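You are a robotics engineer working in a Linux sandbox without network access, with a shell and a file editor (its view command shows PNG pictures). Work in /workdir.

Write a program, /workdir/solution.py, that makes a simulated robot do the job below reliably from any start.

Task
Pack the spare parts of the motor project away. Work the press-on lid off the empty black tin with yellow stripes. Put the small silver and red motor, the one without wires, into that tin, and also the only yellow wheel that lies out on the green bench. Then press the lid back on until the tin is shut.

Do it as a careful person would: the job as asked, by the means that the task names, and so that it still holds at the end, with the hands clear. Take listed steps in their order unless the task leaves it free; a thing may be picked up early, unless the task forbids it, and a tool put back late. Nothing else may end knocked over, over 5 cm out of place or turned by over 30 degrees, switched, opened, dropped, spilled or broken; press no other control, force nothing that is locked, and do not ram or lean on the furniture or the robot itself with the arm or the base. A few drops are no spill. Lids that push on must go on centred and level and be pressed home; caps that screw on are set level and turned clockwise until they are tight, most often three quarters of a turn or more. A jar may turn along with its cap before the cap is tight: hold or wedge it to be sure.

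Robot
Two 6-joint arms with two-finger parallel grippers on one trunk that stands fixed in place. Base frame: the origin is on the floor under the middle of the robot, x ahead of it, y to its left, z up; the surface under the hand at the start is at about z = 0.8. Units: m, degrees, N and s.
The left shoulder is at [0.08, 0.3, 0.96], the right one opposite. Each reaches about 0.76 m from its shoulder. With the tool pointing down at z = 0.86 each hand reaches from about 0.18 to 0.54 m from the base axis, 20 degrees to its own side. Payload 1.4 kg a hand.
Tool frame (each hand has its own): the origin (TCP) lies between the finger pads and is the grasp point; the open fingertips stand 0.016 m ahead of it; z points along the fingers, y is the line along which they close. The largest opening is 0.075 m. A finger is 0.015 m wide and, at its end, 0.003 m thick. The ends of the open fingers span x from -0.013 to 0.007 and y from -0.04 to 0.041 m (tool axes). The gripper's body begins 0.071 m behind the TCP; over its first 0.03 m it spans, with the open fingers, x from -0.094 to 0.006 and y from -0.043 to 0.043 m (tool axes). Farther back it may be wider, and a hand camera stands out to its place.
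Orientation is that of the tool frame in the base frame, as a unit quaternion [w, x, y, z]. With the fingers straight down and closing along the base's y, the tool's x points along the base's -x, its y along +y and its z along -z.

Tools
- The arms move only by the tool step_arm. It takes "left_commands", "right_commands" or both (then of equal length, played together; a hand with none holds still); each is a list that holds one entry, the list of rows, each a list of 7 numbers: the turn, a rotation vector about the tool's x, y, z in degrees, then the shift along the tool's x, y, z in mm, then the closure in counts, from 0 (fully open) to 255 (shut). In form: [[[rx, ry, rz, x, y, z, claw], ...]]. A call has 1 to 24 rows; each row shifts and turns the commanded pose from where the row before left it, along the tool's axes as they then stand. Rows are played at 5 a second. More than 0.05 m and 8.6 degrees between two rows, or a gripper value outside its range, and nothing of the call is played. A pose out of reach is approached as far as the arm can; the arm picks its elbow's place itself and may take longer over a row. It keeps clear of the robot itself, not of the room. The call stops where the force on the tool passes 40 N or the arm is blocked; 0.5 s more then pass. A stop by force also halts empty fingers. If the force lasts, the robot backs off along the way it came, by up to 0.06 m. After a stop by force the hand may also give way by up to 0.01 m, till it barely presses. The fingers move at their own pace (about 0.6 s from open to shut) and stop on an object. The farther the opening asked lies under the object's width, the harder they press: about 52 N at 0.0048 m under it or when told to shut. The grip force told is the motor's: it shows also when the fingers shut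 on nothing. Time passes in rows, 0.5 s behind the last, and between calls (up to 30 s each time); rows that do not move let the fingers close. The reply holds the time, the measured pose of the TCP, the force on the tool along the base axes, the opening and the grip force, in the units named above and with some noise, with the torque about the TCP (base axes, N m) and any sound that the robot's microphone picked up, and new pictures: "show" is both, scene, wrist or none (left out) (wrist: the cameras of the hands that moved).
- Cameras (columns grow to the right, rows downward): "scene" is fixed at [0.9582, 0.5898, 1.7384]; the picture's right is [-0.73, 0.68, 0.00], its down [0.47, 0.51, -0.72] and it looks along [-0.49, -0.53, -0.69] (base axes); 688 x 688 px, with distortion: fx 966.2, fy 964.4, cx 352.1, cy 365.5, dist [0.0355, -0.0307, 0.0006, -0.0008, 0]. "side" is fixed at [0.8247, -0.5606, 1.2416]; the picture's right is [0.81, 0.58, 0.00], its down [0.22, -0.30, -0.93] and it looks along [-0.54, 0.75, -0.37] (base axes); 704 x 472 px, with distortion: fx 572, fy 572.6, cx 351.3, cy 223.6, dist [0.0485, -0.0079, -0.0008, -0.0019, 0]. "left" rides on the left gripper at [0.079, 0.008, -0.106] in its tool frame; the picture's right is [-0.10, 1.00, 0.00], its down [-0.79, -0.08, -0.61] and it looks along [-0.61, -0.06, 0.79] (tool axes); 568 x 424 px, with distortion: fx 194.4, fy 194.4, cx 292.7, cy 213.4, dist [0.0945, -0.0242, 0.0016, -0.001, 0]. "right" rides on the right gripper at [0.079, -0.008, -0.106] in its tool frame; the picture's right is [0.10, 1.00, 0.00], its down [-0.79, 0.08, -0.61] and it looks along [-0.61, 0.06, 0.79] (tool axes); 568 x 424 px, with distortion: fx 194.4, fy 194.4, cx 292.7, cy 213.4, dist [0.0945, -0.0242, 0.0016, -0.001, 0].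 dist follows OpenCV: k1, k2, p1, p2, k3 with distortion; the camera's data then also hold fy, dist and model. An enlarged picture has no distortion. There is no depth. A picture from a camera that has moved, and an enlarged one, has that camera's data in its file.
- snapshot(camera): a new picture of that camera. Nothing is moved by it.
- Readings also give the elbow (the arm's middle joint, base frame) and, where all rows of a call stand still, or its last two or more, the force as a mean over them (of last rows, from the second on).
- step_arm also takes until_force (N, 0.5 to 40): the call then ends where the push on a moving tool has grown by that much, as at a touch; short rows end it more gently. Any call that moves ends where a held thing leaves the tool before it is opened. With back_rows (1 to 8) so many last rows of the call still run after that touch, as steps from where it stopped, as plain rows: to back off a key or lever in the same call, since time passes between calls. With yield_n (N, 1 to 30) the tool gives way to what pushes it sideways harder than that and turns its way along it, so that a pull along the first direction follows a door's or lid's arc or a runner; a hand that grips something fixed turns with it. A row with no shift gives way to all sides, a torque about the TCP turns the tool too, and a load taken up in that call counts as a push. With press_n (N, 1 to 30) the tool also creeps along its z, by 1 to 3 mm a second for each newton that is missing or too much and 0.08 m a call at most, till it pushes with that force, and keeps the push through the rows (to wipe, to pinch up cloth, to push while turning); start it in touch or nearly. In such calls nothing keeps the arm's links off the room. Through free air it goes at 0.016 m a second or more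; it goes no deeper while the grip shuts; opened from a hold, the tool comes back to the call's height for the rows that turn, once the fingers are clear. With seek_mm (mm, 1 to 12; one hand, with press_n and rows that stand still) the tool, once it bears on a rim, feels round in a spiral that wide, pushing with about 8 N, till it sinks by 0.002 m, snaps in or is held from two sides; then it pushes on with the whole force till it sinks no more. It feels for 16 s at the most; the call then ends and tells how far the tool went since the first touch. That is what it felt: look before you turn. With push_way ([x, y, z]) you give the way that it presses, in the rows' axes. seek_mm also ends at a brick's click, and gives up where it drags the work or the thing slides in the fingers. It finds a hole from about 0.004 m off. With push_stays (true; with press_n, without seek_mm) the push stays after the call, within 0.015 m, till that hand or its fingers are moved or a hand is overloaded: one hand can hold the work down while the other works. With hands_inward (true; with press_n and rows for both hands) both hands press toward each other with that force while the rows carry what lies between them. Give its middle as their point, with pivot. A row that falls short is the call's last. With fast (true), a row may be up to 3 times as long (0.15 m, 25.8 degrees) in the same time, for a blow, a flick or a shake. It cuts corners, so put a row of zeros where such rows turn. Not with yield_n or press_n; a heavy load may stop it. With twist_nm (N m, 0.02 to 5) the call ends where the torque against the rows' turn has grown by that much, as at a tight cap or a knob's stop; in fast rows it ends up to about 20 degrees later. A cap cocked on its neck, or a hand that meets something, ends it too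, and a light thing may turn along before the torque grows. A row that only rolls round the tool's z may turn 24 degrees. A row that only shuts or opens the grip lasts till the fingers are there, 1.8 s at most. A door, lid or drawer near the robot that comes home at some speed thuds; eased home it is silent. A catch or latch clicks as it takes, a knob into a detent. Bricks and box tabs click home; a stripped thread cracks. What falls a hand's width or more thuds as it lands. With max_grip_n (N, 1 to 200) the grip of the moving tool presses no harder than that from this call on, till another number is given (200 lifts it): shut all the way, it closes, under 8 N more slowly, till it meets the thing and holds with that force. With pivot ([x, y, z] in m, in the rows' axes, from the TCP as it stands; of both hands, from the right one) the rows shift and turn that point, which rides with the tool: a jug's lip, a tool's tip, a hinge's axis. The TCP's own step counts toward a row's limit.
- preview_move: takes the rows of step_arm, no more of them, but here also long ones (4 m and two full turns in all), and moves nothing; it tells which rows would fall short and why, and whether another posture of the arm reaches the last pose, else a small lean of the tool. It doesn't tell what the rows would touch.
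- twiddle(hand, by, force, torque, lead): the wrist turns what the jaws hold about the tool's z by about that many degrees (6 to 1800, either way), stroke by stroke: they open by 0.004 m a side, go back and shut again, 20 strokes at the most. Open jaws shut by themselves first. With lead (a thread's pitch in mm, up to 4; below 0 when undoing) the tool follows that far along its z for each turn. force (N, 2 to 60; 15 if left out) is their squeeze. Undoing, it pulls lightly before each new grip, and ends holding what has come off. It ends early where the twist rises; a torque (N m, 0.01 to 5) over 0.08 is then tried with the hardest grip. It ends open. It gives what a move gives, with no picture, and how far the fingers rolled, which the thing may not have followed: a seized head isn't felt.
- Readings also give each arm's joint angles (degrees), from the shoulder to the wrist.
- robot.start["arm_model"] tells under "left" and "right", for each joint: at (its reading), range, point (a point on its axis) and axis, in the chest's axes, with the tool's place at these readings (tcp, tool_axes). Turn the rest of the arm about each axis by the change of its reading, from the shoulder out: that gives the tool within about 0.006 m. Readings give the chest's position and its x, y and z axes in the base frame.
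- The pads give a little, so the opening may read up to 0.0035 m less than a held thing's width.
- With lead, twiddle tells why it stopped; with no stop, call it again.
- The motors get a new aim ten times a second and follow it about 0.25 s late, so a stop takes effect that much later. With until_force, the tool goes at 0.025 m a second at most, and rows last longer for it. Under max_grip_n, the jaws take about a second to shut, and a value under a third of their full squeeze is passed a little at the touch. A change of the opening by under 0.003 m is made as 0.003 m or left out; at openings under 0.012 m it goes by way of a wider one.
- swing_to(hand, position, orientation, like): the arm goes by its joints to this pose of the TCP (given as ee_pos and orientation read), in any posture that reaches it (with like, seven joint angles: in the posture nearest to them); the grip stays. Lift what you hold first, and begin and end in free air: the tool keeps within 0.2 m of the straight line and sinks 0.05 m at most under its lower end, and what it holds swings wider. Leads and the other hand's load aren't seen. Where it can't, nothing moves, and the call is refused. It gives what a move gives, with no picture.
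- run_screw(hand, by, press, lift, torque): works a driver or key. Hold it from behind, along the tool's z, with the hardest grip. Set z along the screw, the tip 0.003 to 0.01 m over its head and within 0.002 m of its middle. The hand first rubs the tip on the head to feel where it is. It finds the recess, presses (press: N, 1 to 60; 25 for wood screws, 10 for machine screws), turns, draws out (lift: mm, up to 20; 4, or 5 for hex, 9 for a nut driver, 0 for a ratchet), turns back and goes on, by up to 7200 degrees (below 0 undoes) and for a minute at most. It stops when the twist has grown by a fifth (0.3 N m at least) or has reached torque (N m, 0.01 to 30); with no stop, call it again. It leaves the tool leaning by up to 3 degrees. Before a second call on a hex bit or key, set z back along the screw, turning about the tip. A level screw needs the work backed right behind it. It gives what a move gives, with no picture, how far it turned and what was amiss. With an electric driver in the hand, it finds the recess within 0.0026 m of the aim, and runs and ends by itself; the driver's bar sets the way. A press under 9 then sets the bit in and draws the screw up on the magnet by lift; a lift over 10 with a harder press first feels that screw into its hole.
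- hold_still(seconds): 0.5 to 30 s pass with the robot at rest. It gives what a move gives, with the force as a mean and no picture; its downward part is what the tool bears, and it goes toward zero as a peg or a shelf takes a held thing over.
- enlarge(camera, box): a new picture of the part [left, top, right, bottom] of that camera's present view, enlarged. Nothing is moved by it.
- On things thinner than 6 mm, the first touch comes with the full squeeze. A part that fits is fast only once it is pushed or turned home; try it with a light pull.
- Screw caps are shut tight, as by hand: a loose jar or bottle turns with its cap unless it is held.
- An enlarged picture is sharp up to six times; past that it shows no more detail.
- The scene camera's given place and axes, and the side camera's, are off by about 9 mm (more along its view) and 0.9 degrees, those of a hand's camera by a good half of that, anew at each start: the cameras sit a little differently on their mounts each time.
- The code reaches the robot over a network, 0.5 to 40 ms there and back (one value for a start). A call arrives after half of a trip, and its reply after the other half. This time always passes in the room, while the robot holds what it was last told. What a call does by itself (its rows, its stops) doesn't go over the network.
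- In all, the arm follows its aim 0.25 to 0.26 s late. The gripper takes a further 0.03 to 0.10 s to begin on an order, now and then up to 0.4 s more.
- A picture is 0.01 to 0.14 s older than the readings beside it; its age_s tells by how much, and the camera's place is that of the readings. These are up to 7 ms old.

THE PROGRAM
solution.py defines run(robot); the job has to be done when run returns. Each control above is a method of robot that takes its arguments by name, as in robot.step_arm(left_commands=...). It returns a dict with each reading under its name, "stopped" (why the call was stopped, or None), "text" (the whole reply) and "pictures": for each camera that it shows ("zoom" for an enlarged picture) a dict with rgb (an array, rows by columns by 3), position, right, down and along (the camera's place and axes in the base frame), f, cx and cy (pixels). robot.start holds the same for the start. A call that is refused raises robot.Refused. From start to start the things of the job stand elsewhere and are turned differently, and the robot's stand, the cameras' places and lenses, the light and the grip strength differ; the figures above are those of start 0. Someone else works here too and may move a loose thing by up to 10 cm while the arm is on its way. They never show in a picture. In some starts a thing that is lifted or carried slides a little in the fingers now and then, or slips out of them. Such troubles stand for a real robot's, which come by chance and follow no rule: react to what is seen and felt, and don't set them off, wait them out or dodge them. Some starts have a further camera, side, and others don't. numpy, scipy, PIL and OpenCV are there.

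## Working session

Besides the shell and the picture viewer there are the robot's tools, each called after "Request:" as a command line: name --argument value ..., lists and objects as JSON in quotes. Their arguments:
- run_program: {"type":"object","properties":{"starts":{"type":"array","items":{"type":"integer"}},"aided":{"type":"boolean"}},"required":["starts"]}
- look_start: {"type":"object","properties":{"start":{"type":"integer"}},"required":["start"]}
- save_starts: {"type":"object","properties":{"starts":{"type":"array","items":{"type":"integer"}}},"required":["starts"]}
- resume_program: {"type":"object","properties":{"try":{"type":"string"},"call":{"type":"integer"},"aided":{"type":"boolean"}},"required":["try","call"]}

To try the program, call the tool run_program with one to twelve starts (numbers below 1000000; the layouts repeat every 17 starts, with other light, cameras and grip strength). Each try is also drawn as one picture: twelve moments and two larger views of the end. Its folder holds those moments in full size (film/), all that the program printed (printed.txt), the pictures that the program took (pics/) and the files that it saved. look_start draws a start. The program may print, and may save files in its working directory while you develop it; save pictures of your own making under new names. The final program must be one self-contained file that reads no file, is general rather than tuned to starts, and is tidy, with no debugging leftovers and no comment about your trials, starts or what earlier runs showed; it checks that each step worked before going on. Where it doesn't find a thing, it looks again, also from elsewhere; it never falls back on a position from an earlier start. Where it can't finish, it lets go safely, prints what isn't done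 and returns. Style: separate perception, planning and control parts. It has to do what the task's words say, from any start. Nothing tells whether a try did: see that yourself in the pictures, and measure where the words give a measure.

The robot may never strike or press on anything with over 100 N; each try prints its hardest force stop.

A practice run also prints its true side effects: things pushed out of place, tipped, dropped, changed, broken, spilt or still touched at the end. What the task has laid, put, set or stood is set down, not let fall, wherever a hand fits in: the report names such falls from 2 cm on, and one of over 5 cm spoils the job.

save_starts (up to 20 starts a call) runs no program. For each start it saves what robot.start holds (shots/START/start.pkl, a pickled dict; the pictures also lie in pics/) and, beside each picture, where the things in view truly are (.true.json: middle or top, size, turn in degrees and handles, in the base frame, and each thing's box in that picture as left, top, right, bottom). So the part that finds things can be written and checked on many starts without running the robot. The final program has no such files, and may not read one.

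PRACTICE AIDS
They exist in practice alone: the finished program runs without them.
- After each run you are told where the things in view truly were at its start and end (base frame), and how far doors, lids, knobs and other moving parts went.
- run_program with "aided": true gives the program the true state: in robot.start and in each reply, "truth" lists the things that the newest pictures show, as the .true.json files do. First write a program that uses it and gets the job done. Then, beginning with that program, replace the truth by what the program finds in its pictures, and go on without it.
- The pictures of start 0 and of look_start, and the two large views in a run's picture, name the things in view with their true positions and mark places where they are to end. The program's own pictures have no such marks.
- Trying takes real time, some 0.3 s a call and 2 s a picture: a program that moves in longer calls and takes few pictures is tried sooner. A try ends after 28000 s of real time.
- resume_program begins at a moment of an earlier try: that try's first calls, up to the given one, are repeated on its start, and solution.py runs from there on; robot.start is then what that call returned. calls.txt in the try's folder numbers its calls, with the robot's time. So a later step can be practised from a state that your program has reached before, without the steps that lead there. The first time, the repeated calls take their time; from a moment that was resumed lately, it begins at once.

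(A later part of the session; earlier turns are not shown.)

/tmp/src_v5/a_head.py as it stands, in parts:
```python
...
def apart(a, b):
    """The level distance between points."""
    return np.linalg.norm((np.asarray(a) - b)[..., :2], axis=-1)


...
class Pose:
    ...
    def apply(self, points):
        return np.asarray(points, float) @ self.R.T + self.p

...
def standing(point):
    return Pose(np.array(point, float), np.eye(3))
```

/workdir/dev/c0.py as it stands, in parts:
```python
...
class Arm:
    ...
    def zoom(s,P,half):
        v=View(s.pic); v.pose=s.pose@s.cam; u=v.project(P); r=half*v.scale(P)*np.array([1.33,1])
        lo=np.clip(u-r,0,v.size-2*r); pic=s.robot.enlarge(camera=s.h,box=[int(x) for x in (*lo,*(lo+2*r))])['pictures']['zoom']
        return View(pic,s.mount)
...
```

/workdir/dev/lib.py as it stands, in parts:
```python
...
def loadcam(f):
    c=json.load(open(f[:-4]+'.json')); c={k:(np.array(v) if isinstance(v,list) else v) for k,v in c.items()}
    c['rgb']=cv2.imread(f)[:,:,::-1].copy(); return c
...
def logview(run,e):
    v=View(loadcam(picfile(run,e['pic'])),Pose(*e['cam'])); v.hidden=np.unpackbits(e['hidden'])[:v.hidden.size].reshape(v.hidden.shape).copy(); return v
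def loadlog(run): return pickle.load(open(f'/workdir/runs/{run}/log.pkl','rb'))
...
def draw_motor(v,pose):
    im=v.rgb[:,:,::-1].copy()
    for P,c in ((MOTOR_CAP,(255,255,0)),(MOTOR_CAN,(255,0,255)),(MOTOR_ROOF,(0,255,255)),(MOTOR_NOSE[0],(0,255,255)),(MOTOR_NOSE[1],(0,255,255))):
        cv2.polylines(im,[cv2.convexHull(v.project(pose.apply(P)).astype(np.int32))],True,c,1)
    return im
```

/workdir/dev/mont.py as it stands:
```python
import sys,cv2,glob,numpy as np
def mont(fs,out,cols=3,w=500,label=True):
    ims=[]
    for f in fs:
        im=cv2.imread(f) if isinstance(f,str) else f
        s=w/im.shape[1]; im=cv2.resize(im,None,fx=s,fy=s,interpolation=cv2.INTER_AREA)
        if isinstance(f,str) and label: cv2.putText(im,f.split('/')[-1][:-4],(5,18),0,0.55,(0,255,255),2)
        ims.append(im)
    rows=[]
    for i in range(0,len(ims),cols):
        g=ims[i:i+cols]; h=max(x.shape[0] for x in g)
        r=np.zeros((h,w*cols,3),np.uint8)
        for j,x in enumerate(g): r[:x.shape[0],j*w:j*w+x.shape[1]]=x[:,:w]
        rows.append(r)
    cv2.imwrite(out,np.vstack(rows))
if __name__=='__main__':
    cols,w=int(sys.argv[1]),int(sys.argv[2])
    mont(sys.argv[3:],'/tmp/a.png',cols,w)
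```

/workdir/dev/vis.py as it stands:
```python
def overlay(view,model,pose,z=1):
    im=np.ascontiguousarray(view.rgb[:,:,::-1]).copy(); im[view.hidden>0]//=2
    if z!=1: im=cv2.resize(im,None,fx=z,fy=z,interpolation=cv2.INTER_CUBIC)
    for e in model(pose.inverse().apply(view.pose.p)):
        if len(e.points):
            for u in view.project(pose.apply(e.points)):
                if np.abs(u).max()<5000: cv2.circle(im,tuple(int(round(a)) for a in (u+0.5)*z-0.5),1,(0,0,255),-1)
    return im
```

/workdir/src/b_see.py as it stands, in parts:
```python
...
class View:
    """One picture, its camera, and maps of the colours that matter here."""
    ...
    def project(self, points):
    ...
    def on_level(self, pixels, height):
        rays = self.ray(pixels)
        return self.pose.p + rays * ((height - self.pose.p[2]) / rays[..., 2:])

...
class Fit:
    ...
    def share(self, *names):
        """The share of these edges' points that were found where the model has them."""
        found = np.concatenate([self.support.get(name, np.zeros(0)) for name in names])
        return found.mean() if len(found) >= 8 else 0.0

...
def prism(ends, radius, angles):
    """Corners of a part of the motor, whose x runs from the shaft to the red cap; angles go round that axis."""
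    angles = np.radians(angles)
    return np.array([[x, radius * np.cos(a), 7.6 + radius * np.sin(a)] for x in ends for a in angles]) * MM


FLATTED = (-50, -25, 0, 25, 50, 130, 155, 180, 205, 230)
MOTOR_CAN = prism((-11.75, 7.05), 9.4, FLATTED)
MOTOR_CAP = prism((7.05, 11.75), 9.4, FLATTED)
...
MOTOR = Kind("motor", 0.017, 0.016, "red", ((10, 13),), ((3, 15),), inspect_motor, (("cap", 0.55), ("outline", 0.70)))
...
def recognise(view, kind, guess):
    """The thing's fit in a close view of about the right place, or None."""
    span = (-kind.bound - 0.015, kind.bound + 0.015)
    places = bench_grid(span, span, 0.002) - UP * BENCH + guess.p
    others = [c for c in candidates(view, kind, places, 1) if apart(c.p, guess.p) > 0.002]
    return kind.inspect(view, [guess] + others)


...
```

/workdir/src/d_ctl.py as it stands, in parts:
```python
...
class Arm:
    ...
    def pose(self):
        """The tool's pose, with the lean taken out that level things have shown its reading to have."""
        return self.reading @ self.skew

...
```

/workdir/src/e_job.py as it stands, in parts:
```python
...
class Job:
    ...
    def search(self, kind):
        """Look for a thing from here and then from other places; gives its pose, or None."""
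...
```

View /tmp/a.png

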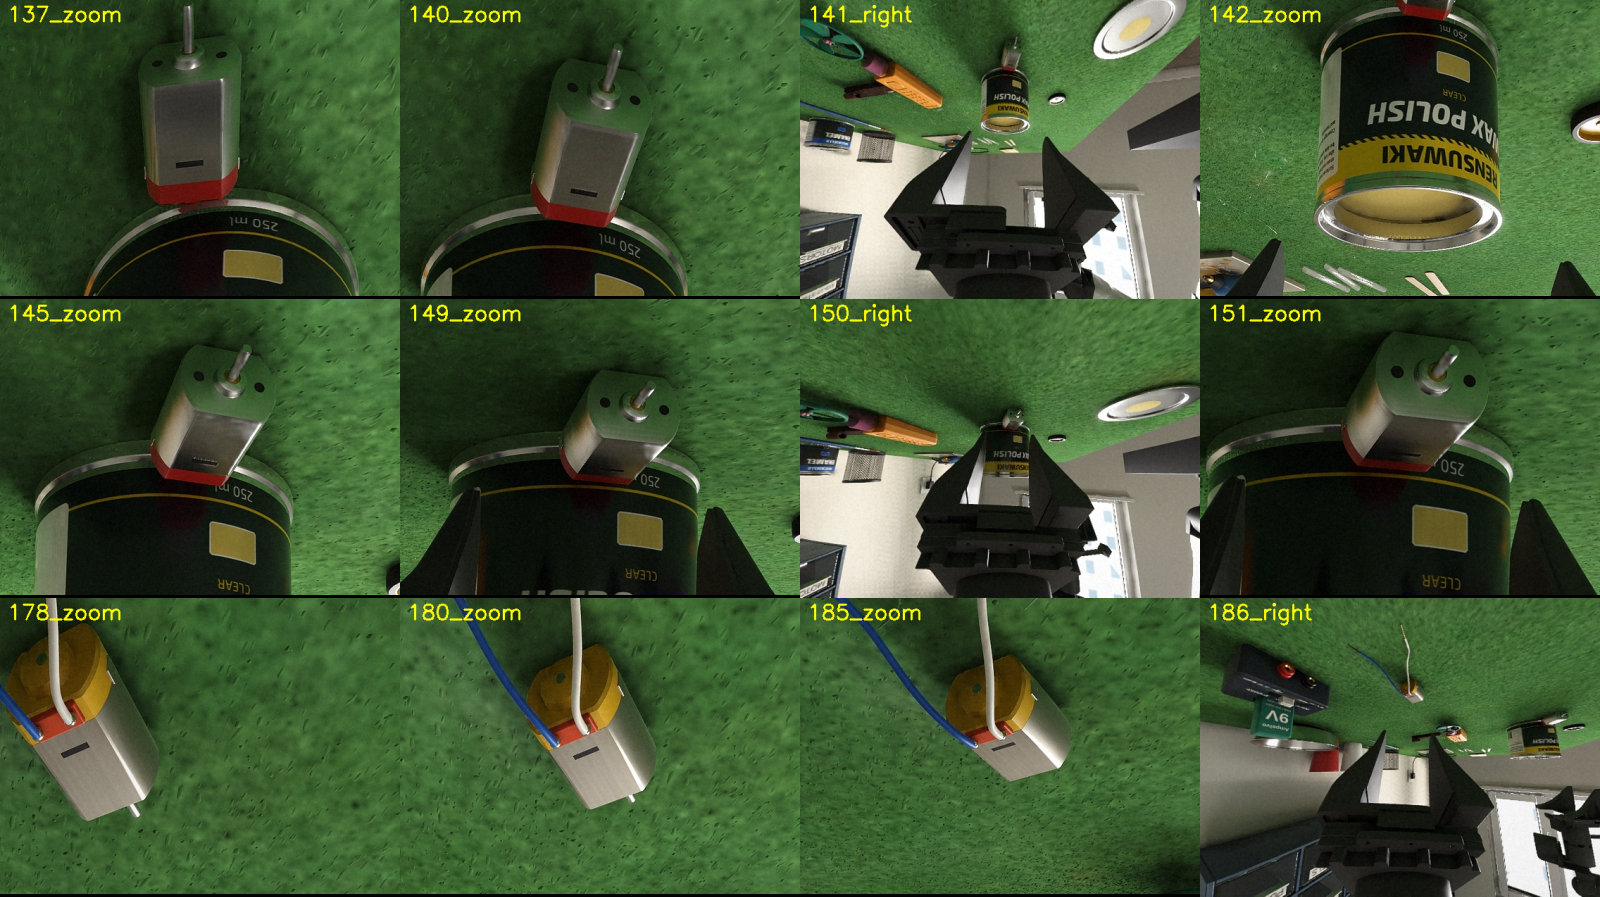

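```bash
cd /workdir/dev && cat > t_amber.py <<'E'
from lib import *
from multiprocessing import Pool
def amber(v,pose):
    red, green, blue = cv2.split(cv2.GaussianBlur(v.rgb.astype(np.float32), (0, 0), 0.8)); total=red+green+blue+45
    y=(np.minimum(red, green) - blue - 2 * np.maximum(green - red, 0)) / total
    def reg(P):
        return cv2.fillConvexPoly(np.zeros(y.shape,np.uint8),cv2.convexHull(v.project(pose.apply(P)).astype(np.int32)),1)>0
    body=reg(np.vstack([MOTOR_CAN,MOTOR_CAP])); big=reg(prism((-12,19),11,FLATTED))
    return [round(float(((y>t)&big).sum()/max(body.sum(),1)),2) for t in (0.08,0.12,0.16)]
def one(a):
    run,e=a
    v=logview(run,e); f=Pose(*e['fit'])
    return run,e['pic'],e['side'],(f.p*1000).round(),e['share'],amber(v,f)
def two(f):
    v=View(loadcam(f)); g=standing([0.625,-0.173,0.8])
    c=v.on_level(v.size/2,0.808)
    if apart(c,g.p)>0.05: return None
    fit=recognise(v,MOTOR,standing([c[0],c[1],0.8]))
    return os.path.basename(f),(v.pose.p*1000).round(),fit and ((fit.pose.p*1000).round(),round(fit.share('cap'),2),round(fit.share('outline'),2),amber(v,fit.pose))
if __name__=='__main__':
    with Pool(2) as p:
        for r in p.map(two,sorted(glob.glob('/workdir/runs/041_start203/pics/*zoom.png'))):
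            if r: print(r)
        jobs=[(r.split('/')[-1],e) for pat in ('038*','039*','040*','042*') for r in sorted(glob.glob('/workdir/runs/'+pat)) for e in loadlog(r.split('/')[-1]) if e['kind']=='motor' and e['fit']]
        R=p.map(one,jobs)
    print(len(R))
    for r in R:
        if r[5][0]>0.12 or r[5][1]>0.05 or r[3][0]>560: print(r)
E
python3 t_amber.py
```

```text
('125_zoom.png', array([ 842.,  267., 1517.]), (array([ 621., -153.,  806.]), np.float32(0.67), np.float32(0.72), [0.09, 0.04, 0.03]))
('161_zoom.png', array([ 842.,  267., 1517.]), (array([ 620., -155.,  802.]), np.float32(0.67), np.float32(0.72), [0.09, 0.04, 0.03]))
('178_zoom.png', array([ 562., -288.,  944.]), (array([ 628., -181.,  812.]), np.float32(0.0), np.float32(0.7), [0.34, 0.31, 0.3]))
('180_zoom.png', array([ 567., -308.,  944.]), (array([ 624., -188.,  815.]), np.float32(0.0), np.float32(0.67), [0.33, 0.31, 0.3]))
('185_zoom.png', array([ 560., -311.,  900.]), None)
('187_zoom.png', array([ 560., -311.,  900.]), None)
('196_zoom.png', array([ 842.,  267., 1517.]), (array([ 620., -155.,  802.]), np.float32(0.67), np.float32(0.72), [0.09, 0.04, 0.03]))
('207_zoom.png', array([ 561., -311.,  952.]), (array([ 625., -187.,  814.]), np.float32(0.0), np.float32(0.67), [0.34, 0.31, 0.31]))
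('210_zoom.png', array([ 556., -288.,  945.]), (array([ 626., -179.,  814.]), np.float32(0.0), np.float32(0.69), [0.34, 0.31, 0.3]))
('212_zoom.png', array([ 557., -309.,  946.]), (array([ 624., -186.,  815.]), np.float32(0.0), np.float32(0.66), [0.34, 0.32, 0.31]))
('217_zoom.png', array([ 556., -314.,  903.]), None)
('219_zoom.png', array([ 556., -314.,  903.]), None)
('227_zoom.png', array([ 842.,  267., 1517.]), (array([ 620., -155.,  803.]), np.float32(0.66), np.float32(0.72), [0.09, 0.04, 0.03]))
('239_zoom.png', array([ 557., -317.,  950.]), (array([ 623., -188.,  815.]), np.float32(0.0), np.float32(0.66), [0.34, 0.32, 0.31]))
('242_zoom.png', array([ 558., -288.,  946.]), (array([ 626., -180.,  815.]), np.float32(0.0), np.float32(0.7), [0.34, 0.3, 0.3]))
('244_zoom.png', array([ 526., -281.,  943.]), (array([ 628., -175.,  807.]), np.float32(0.11), np.float32(0.76), [0.38, 0.34, 0.33]))
('246_zoom.png', array([ 526., -281.,  943.]), (array([ 629., -173.,  805.]), np.float32(0.12), np.float32(0.74), [0.39, 0.35, 0.33]))
('256_zoom.png', array([ 842.,  267., 1517.]), (array([ 620., -155.,  802.]), np.float32(0.66), np.float32(0.72), [0.09, 0.04, 0.03]))
('266_zoom.png', array([ 525., -282.,  944.]), (array([ 633., -171.,  801.]), np.float32(0.13), np.float32(0.7), [0.4, 0.36, 0.35]))
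('271_zoom.png', array([ 561., -288.,  950.]), (array([ 626., -182.,  815.]), np.float32(0.0), np.float32(0.72), [0.33, 0.3, 0.29]))
('273_zoom.png', array([ 563., -308.,  949.]), (array([ 625., -187.,  815.]), np.float32(0.0), np.float32(0.67), [0.33, 0.31, 0.31]))
('277_zoom.png', array([ 556., -318.,  903.]), None)
('281_zoom.png', array([ 541., -330.,  884.]), None)
('283_zoom.png', array([ 541., -331.,  883.]), None)
('292_zoom.png', array([ 842.,  267., 1517.]), (array([ 619., -156.,  802.]), np.float32(0.69), np.float32(0.72), [0.09, 0.04, 0.03]))
('304_zoom.png', array([ 543., -330.,  953.]), None)
('307_zoom.png', array([ 565., -288.,  955.]), (array([ 623., -189.,  822.]), np.float32(0.0), np.float32(0.83), [0.32, 0.29, 0.28]))
('309_zoom.png', array([ 528., -288.,  968.]), (array([ 627., -174.,  807.]), np.float32(0.12), np.float32(0.78), [0.36, 0.32, 0.31]))
('313_zoom.png', array([ 521., -288.,  930.]), None)
('315_zoom.png', array([ 521., -288.,  930.]), None)
('323_zoom.png', array([ 842.,  267., 1517.]), (array([ 619., -157.,  800.]), np.float32(0.66), np.float32(0.72), [0.09, 0.04, 0.03]))
('333_zoom.png', array([ 523., -291.,  972.]), (array([ 627., -175.,  807.]), np.float32(0.12), np.float32(0.78), [0.36, 0.32, 0.31]))
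('337_zoom.png', array([ 561., -289.,  955.]), (array([ 628., -181.,  813.]), np.float32(0.0), np.float32(0.73), [0.34, 0.31, 0.3]))
('339_zoom.png', array([ 566., -309.,  955.]), (array([ 626., -187.,  815.]), np.float32(0.0), np.float32(0.68), [0.33, 0.31, 0.3]))
('342_zoom.png', array([ 562., -315.,  907.]), None)
('344_zoom.png', array([ 562., -315.,  907.]), None)
('353_zoom.png', array([ 842.,  267., 1517.]), (array([ 620., -154.,  804.]), np.float32(0.65), np.float32(0.72), [0.09, 0.04, 0.03]))
('363_zoom.png', array([ 562., -315.,  956.]), (array([ 625., -186.,  814.]), np.float32(0.0), np.float32(0.67), [0.35, 0.32, 0.31]))
('367_zoom.png', array([ 561., -292.,  951.]), (array([ 627., -180.,  814.]), np.float32(0.0), np.float32(0.67), [0.34, 0.31, 0.3]))
('369_zoom.png', array([ 561., -292.,  951.]), (array([ 626., -181.,  816.]), np.float32(0.0), np.float32(0.68), [0.34, 0.31, 0.3]))
('377_zoom.png', array([ 842.,  267., 1517.]), (array([ 619., -156.,  802.]), np.float32(0.68), np.float32(0.72), [0.09, 0.04, 0.04]))
('389_zoom.png', array([ 560., -291.,  951.]), (array([ 624., -185.,  820.]), np.float32(0.0), np.float32(0.69), [0.32, 0.29, 0.28]))
('392_zoom.png', array([ 565., -286.,  957.]), (array([ 623., -190.,  823.]), np.float32(0.0), np.float32(0.82), [0.34, 0.3, 0.29]))
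('394_zoom.png', array([ 527., -291.,  967.]), (array([ 628., -175.,  807.]), np.float32(0.12), np.float32(0.77), [0.37, 0.32, 0.31]))
('397_zoom.png', array([ 522., -289.,  929.]), None)
('399_zoom.png', array([ 522., -289.,  929.]), None)
267
('038_start100', 36, None, array([559.,   7., 812.]), {'cap': 0.66, 'outline': 0.63}, [0.64, 0.61, 0.58])
('038_start100', 37, None, array([553.,   6., 818.]), {'cap': 0.65, 'outline': 0.61}, [0.68, 0.65, 0.62])
('038_start108', 27, None, array([606.,   7., 794.]), {'cap': 0.65, 'outline': 0.67}, [0.27, 0.23, 0.19])
('039_start100', 46, None, array([540.,  -1., 830.]), {'cap': 0.63, 'outline': 0.68}, [0.71, 0.68, 0.66])
('039_start104', 67, None, array([605.,  19., 814.]), {'cap': 0.32, 'outline': 0.55}, [0.65, 0.62, 0.26])
('039_start104', 68, None, array([674.,  56., 798.]), {'cap': 0.18, 'outline': 0.65}, [0.03, 0.0, 0.0])
('039_start104', 72, None, array([ 638., -143.,  802.]), {'cap': 0.37, 'outline': 0.52}, [0.09, 0.05, 0.04])
('039_start106', 32, 'right', array([434., -83., 798.]), {'cap': 0.85, 'outline': 0.83}, [0.13, 0.05, 0.01])
('039_start106', 33, 'right', array([428., -81., 804.]), {'cap': 0.83, 'outline': 0.73}, [0.15, 0.08, 0.02])
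('039_start106', 34, 'right', array([428., -83., 802.]), {'cap': 0.81, 'outline': 0.72}, [0.16, 0.09, 0.02])
('039_start106', 35, 'right', array([430., -85., 800.]), {'cap': 0.73, 'outline': 0.63}, [0.11, 0.06, 0.02])
('040_start104', 48, None, array([604.,  23., 807.]), {'cap': 0.3, 'outline': 0.52}, [0.63, 0.61, 0.26])
('040_start104', 49, None, array([602.,  21., 800.]), {'cap': 0.36, 'outline': 0.71}, [0.33, 0.32, 0.21])
('040_start104', 57, None, array([ 719., -474.,  802.]), {'cap': 0.42, 'outline': 0.55}, [0.05, 0.0, 0.0])
('040_start104', 59, None, array([ 559., -473.,  799.]), {'cap': 0.17, 'outline': 0.7}, [0.2, 0.02, 0.0])
('040_start104', 63, None, array([604.,  22., 807.]), {'cap': 0.3, 'outline': 0.52}, [0.62, 0.6, 0.26])
('040_start104', 65, None, array([602.,  21., 800.]), {'cap': 0.33, 'outline': 0.73}, [0.32, 0.31, 0.21])
('040_start104', 77, None, array([599.,  19., 802.]), {'cap': 0.22, 'outline': 0.72}, [0.33, 0.33, 0.23])
('040_start104', 88, None, array([604.,  20., 809.]), {'cap': 0.33, 'outline': 0.53}, [0.58, 0.55, 0.25])
('040_start104', 89, None, array([599.,  20., 800.]), {'cap': 0.33, 'outline': 0.76}, [0.34, 0.33, 0.24])
('040_start104', 96, None, array([697.,  77., 809.]), {'cap': 0.3, 'outline': 0.59}, [0.01, 0.0, 0.0])
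('040_start104', 99, None, array([605.,  23., 807.]), {'cap': 0.31, 'outline': 0.52}, [0.63, 0.6, 0.25])
('040_start104', 100, None, array([673.,  57., 799.]), {'cap': 0.16, 'outline': 0.65}, [0.03, 0.0, 0.0])
('040_start104', 101, None, array([602.,  21., 800.]), {'cap': 0.37, 'outline': 0.69}, [0.32, 0.31, 0.22])
('040_start104', 108, None, array([604.,  12., 811.]), {'cap': 0.3, 'outline': 0.53}, [0.7, 0.67, 0.62])
('040_start104', 111, None, array([605.,  22., 809.]), {'cap': 0.3, 'outline': 0.52}, [0.63, 0.6, 0.25])
('040_start104', 113, None, array([604.,  21., 800.]), {'cap': 0.33, 'outline': 0.73}, [0.27, 0.26, 0.16])
('040_start104', 125, None, array([599.,  20., 800.]), {'cap': 0.24, 'outline': 0.73}, [0.33, 0.32, 0.23])
('040_start104', 136, None, array([603.,  25., 804.]), {'cap': 0.31, 'outline': 0.52}, [0.64, 0.61, 0.25])
('040_start104', 137, None, array([603.,  22., 800.]), {'cap': 0.4, 'outline': 0.7}, [0.29, 0.28, 0.17])
('040_start104', 143, None, array([ 716., -465.,  801.]), {'cap': 0.43, 'outline': 0.59}, [0.04, 0.0, 0.0])
('040_start104', 145, None, array([ 713., -459.,  801.]), {'cap': 0.46, 'outline': 0.62}, [0.05, 0.0, 0.0])
('040_start104', 148, None, array([604.,  21., 811.]), {'cap': 0.31, 'outline': 0.52}, [0.65, 0.62, 0.25])
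('040_start104', 149, None, array([599.,  19., 801.]), {'cap': 0.28, 'outline': 0.77}, [0.33, 0.32, 0.24])
('040_start104', 155, None, array([ 564., -465.,  800.]), {'cap': 0.17, 'outline': 0.71}, [0.12, 0.0, 0.0])
('040_start111', 67, None, array([621.,  -1., 809.]), {'cap': 0.62, 'outline': 0.54}, [0.42, 0.37, 0.28])
('040_start111', 68, None, array([618.,   4., 806.]), {'cap': 0.61, 'outline': 0.5}, [0.34, 0.27, 0.12])
('040_start111', 70, None, array([712., 104., 811.]), {'cap': 0.31, 'outline': 0.61}, [0.02, 0.0, 0.0])
```

```bash
cd /workdir/dev && python3 - <<'E'
from lib import *
run='041_start203'
ims=[]
for n,c in (('124_scene',None),('125_zoom',[.62,-.155,.8]),('126_zoom',None),('127_zoom',None),('129_zoom',None),('130_zoom',None),('133_zoom',None),('136_zoom',None)):
    f=f'/workdir/runs/{run}/pics/{n}.png'; v=View(loadcam(f)); im=cv2.imread(f)
    if 'zoom' in n:
        p=v.on_level(v.size/2,0.808); fit=recognise(v,MOTOR,standing([p[0],p[1],0.8]))
        print(n,p,fit and (fit.pose.p,fit.share('cap'),fit.share('outline')))
        if fit: im=draw_motor(v,fit.pose)
    cv2.putText(im,n,(10,30),0,1,(0,255,255),2); ims.append(im)
mont(ims,'/tmp/a.png',4,420)
E
```

```text
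125_zoom [ 0.606 -0.139  0.808] (array([ 0.621, -0.153,  0.806]), np.float32(0.66822284), np.float32(0.72153425))
126_zoom [0.458 0.05  0.808] None
127_zoom [ 0.35  -0.091  0.808] None
129_zoom [0.46  0.07  0.808] None
130_zoom [0.627 0.048 0.808] None
133_zoom [0.678 0.069 0.808] (array([0.694, 0.053, 0.8  ]), np.float32(0.3170726), np.float32(0.55371803))
136_zoom [0.629 0.012 0.808] (array([0.61 , 0.019, 0.825]), np.float32(0.6457155), np.float32(0.6183285))
```

View /tmp/a.png

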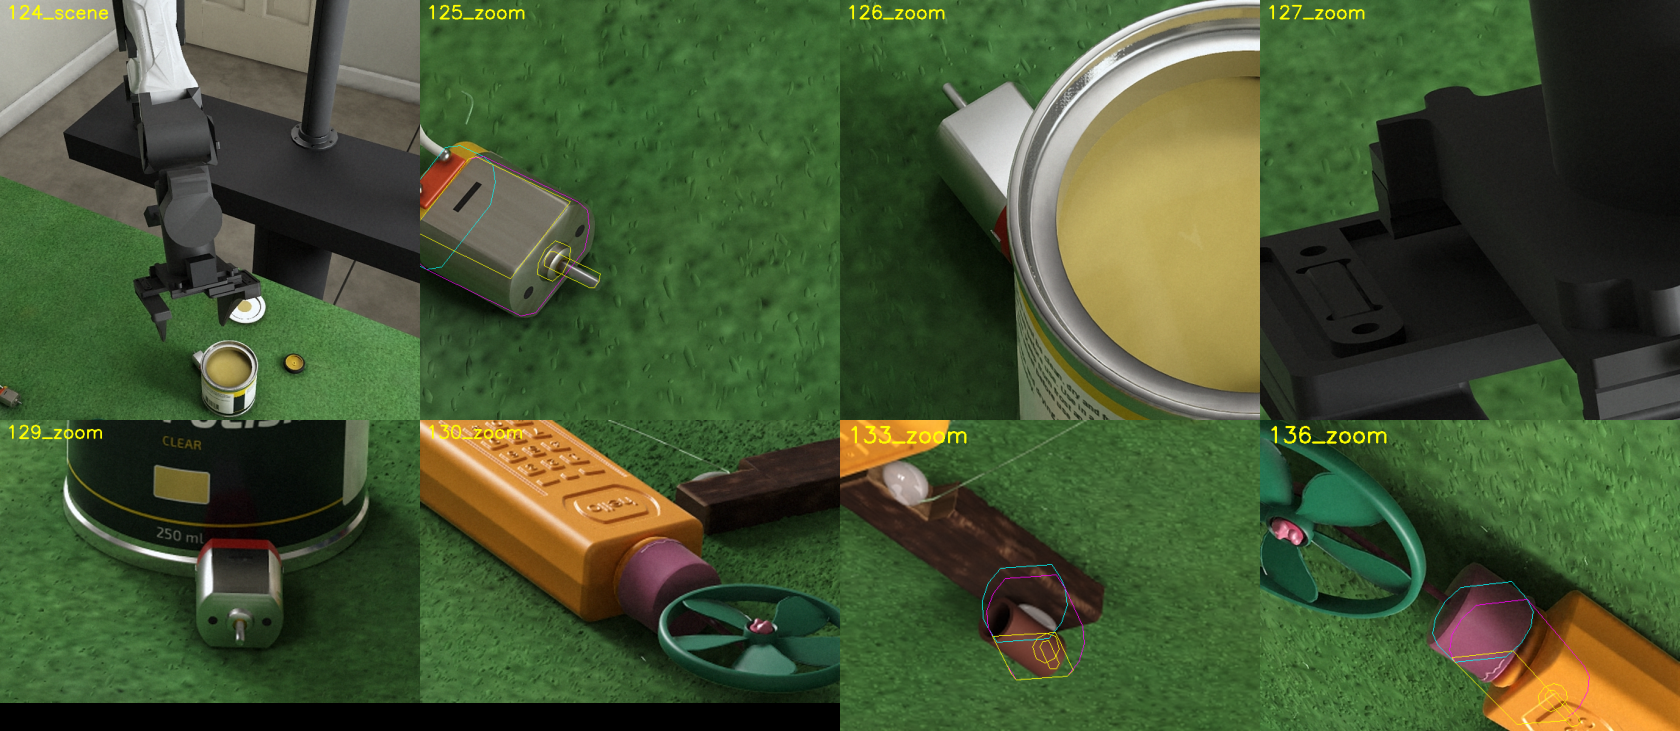

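```bash
cd /workdir && python3 - <<'E'
import glob,re,collections,numpy as np
D=collections.defaultdict(list)
for f in sorted(glob.glob('runs/03[5-9]*/printed.txt')+glob.glob('runs/04[02]*/printed.txt')):
    L=open(f).read().splitlines()
    for a,b in zip(L,L[1:]):
        m=re.search(r'see (\w+) #\d+ \[.*\] lean ([\d.]+)',a)
        if m and m[1]!='motor':
            tag='line' if 'line_up' in b else 'bench' if 'at bench' in b else 'other'
            D[m[1],tag].append((float(m[2]),f.split('/')[1],a.split()[0],b[:60]))
for k,v in D.items():
    x=np.array([a[0] for a in v]); print(k,len(x),np.percentile(x,[50,90,99,100]).round(1))
    if k[1]!='other':
        for a in sorted(v)[-5:]: print('   ',a)
E
grep -h "line_up tin h 7" runs/03[5-9]*/printed.txt runs/04[02]*/printed.txt | python3 -c "
import sys,re,numpy as np
X=np.array([[float(x) for x in re.findall(r'-?[\d.]+',l.split('err')[1])[:3]] for l in sys.stdin]); print(len(X)); print(np.percentile(np.abs(X),[50,90,97,100],axis=0)); print(X[np.argsort(X[:,2])[:8]])"
```

```text
('tin', 'other') 489 [0.4 2.8 5.6 8.9]
('tin', 'line') 323 [0.1 0.3 0.7 1.8]
    (0.7, '039_start100', '[227]', '[227]   line_up tin h 84.5 err [ 1.4 -1.6  0.5] [ 0.1 -1.4  ')
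    (0.7, '040_start111', '[92]', '[92]   line_up tin h 73.3 err [ 0.3  1.1 -1.3] [-0.  -1.  -0')
    (0.9, '040_start112', '[260]', '[260]   line_up tin h 95.5 err [2.5 2.7 0.5] [ 0.2  0.6 -0.1')
    (1.1, '038_start106', '[61]', '[61]   line_up tin h 72.2 err [ 0.4 -1.  -1. ] [-1.2  0.2  0')
    (1.8, '037_start5', '[243]', '[243]   line_up tin h 71.3 err [ 0.7 -0.6 -0.7] [ 1.  -0.8  ')
('wheel', 'other') 115 [1.  2.9 5.5 5.8]
('lid', 'other') 210 [0.7 1.6 3.1 4.9]
('wheel', 'line') 104 [0.2 0.4 0.9 1.4]
    (0.5, '040_start103', '[288]', '[288]   line_up wheel h 48.2 err [-2.2 -0.1  1.8] [-0.8 -0.9')
    (0.6, '042_start203', '[116]', '[116]   line_up wheel h 49.8 err [-1.2 -0.2  0.2] [ 0.1 -0.3')
    (0.9, '038_start101', '[176]', '[176]   line_up wheel h 51.4 err [-1.  -1.4 -1.4] [ 0.2  0.8')
    (0.9, '038_start103', '[132]', '[132]   line_up wheel h 50.3 err [ 3.1  2.7 -0.3] [0.1 0.7 0')
    (1.4, '040_start103', '[190]', '[190]   line_up wheel h 49.8 err [2.9 2.3 0.2] [-0.2  1.4 -0')
('wheel', 'bench') 61 [0.2 1.3 2.3 2.4]
    (2.1, '040_start104', '[322]', '[322]   at bench wheel [-0.6  0.7]')
    (2.2, '040_start104', '[430]', '[430]   at bench wheel [-1.6 -0.6]')
    (2.3, '040_start104', '[312]', '[312]   at bench wheel [-8.6  1.1]')
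    (2.3, '040_start104', '[409]', '[409]   at bench wheel [-6.7  1.9]')
    (2.4, '040_start104', '[421]', '[421]   at bench wheel [-2.9 -0.8]')
('lid', 'line') 74 [0.3 0.4 1.  1. ]
    (0.6, '038_start106', '[218]', '[218]   line_up lid h 13.8 err [-1.8 -1.8 -1.8] [ 0.2 -0.9 -')
    (0.7, '039_start107', '[257]', '[257]   line_up lid h 13.6 err [-0.3 -0.6 -1.6] [ 0.2 -0.7 -')
    (0.9, '038_start107', '[305]', '[305]   line_up lid h 52.2 err [ 0.8  1.7 -2.2] [0.3 0.7 0.1')
    (1.0, '038_start107', '[310]', '[310]   line_up lid h 12.3 err [-0.  -0.2 -0.3] [ 0.1 -1.4  ')
    (1.0, '039_start106', '[298]', '[298]   line_up lid h 12.1 err [-1.2  0.5 -0.1] [ 0.1 -1.6  ')
('lid', 'bench') 41 [0.2 0.3 0.6 0.8]
    (0.3, '042_start205', '[249]', '[249]   at bench lid [ 1.4 -0.7]')
    (0.4, '038_start109', '[243]', '[243]   at bench lid [-0.8 -0.7]')
    (0.4, '039_start108', '[299]', '[299]   at bench lid [ 1.5 -0.6]')
    (0.4, '040_start110', '[261]', '[261]   at bench lid [ 1.7 -0.1]')
    (0.8, '037_start3', '[168]', '[168]   at bench lid [ 1.9 -0.2]')
91
[[0.5  0.6  0.3 ]
 [1.2  1.5  0.9 ]
 [2.79 2.   1.  ]
 [3.5  2.4  1.6 ]]
[[-0.8  0.9 -1.6]
 [ 0.3  1.1 -1.3]
 [-0.9  0.8 -1. ]
 [ 0.4 -1.  -1. ]
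 [ 0.2  0.5 -1. ]
 [-0.1 -0.4 -0.9]
 [-0.3 -0.1 -0.9]
 [ 0.6 -1.1 -0.8]]
```

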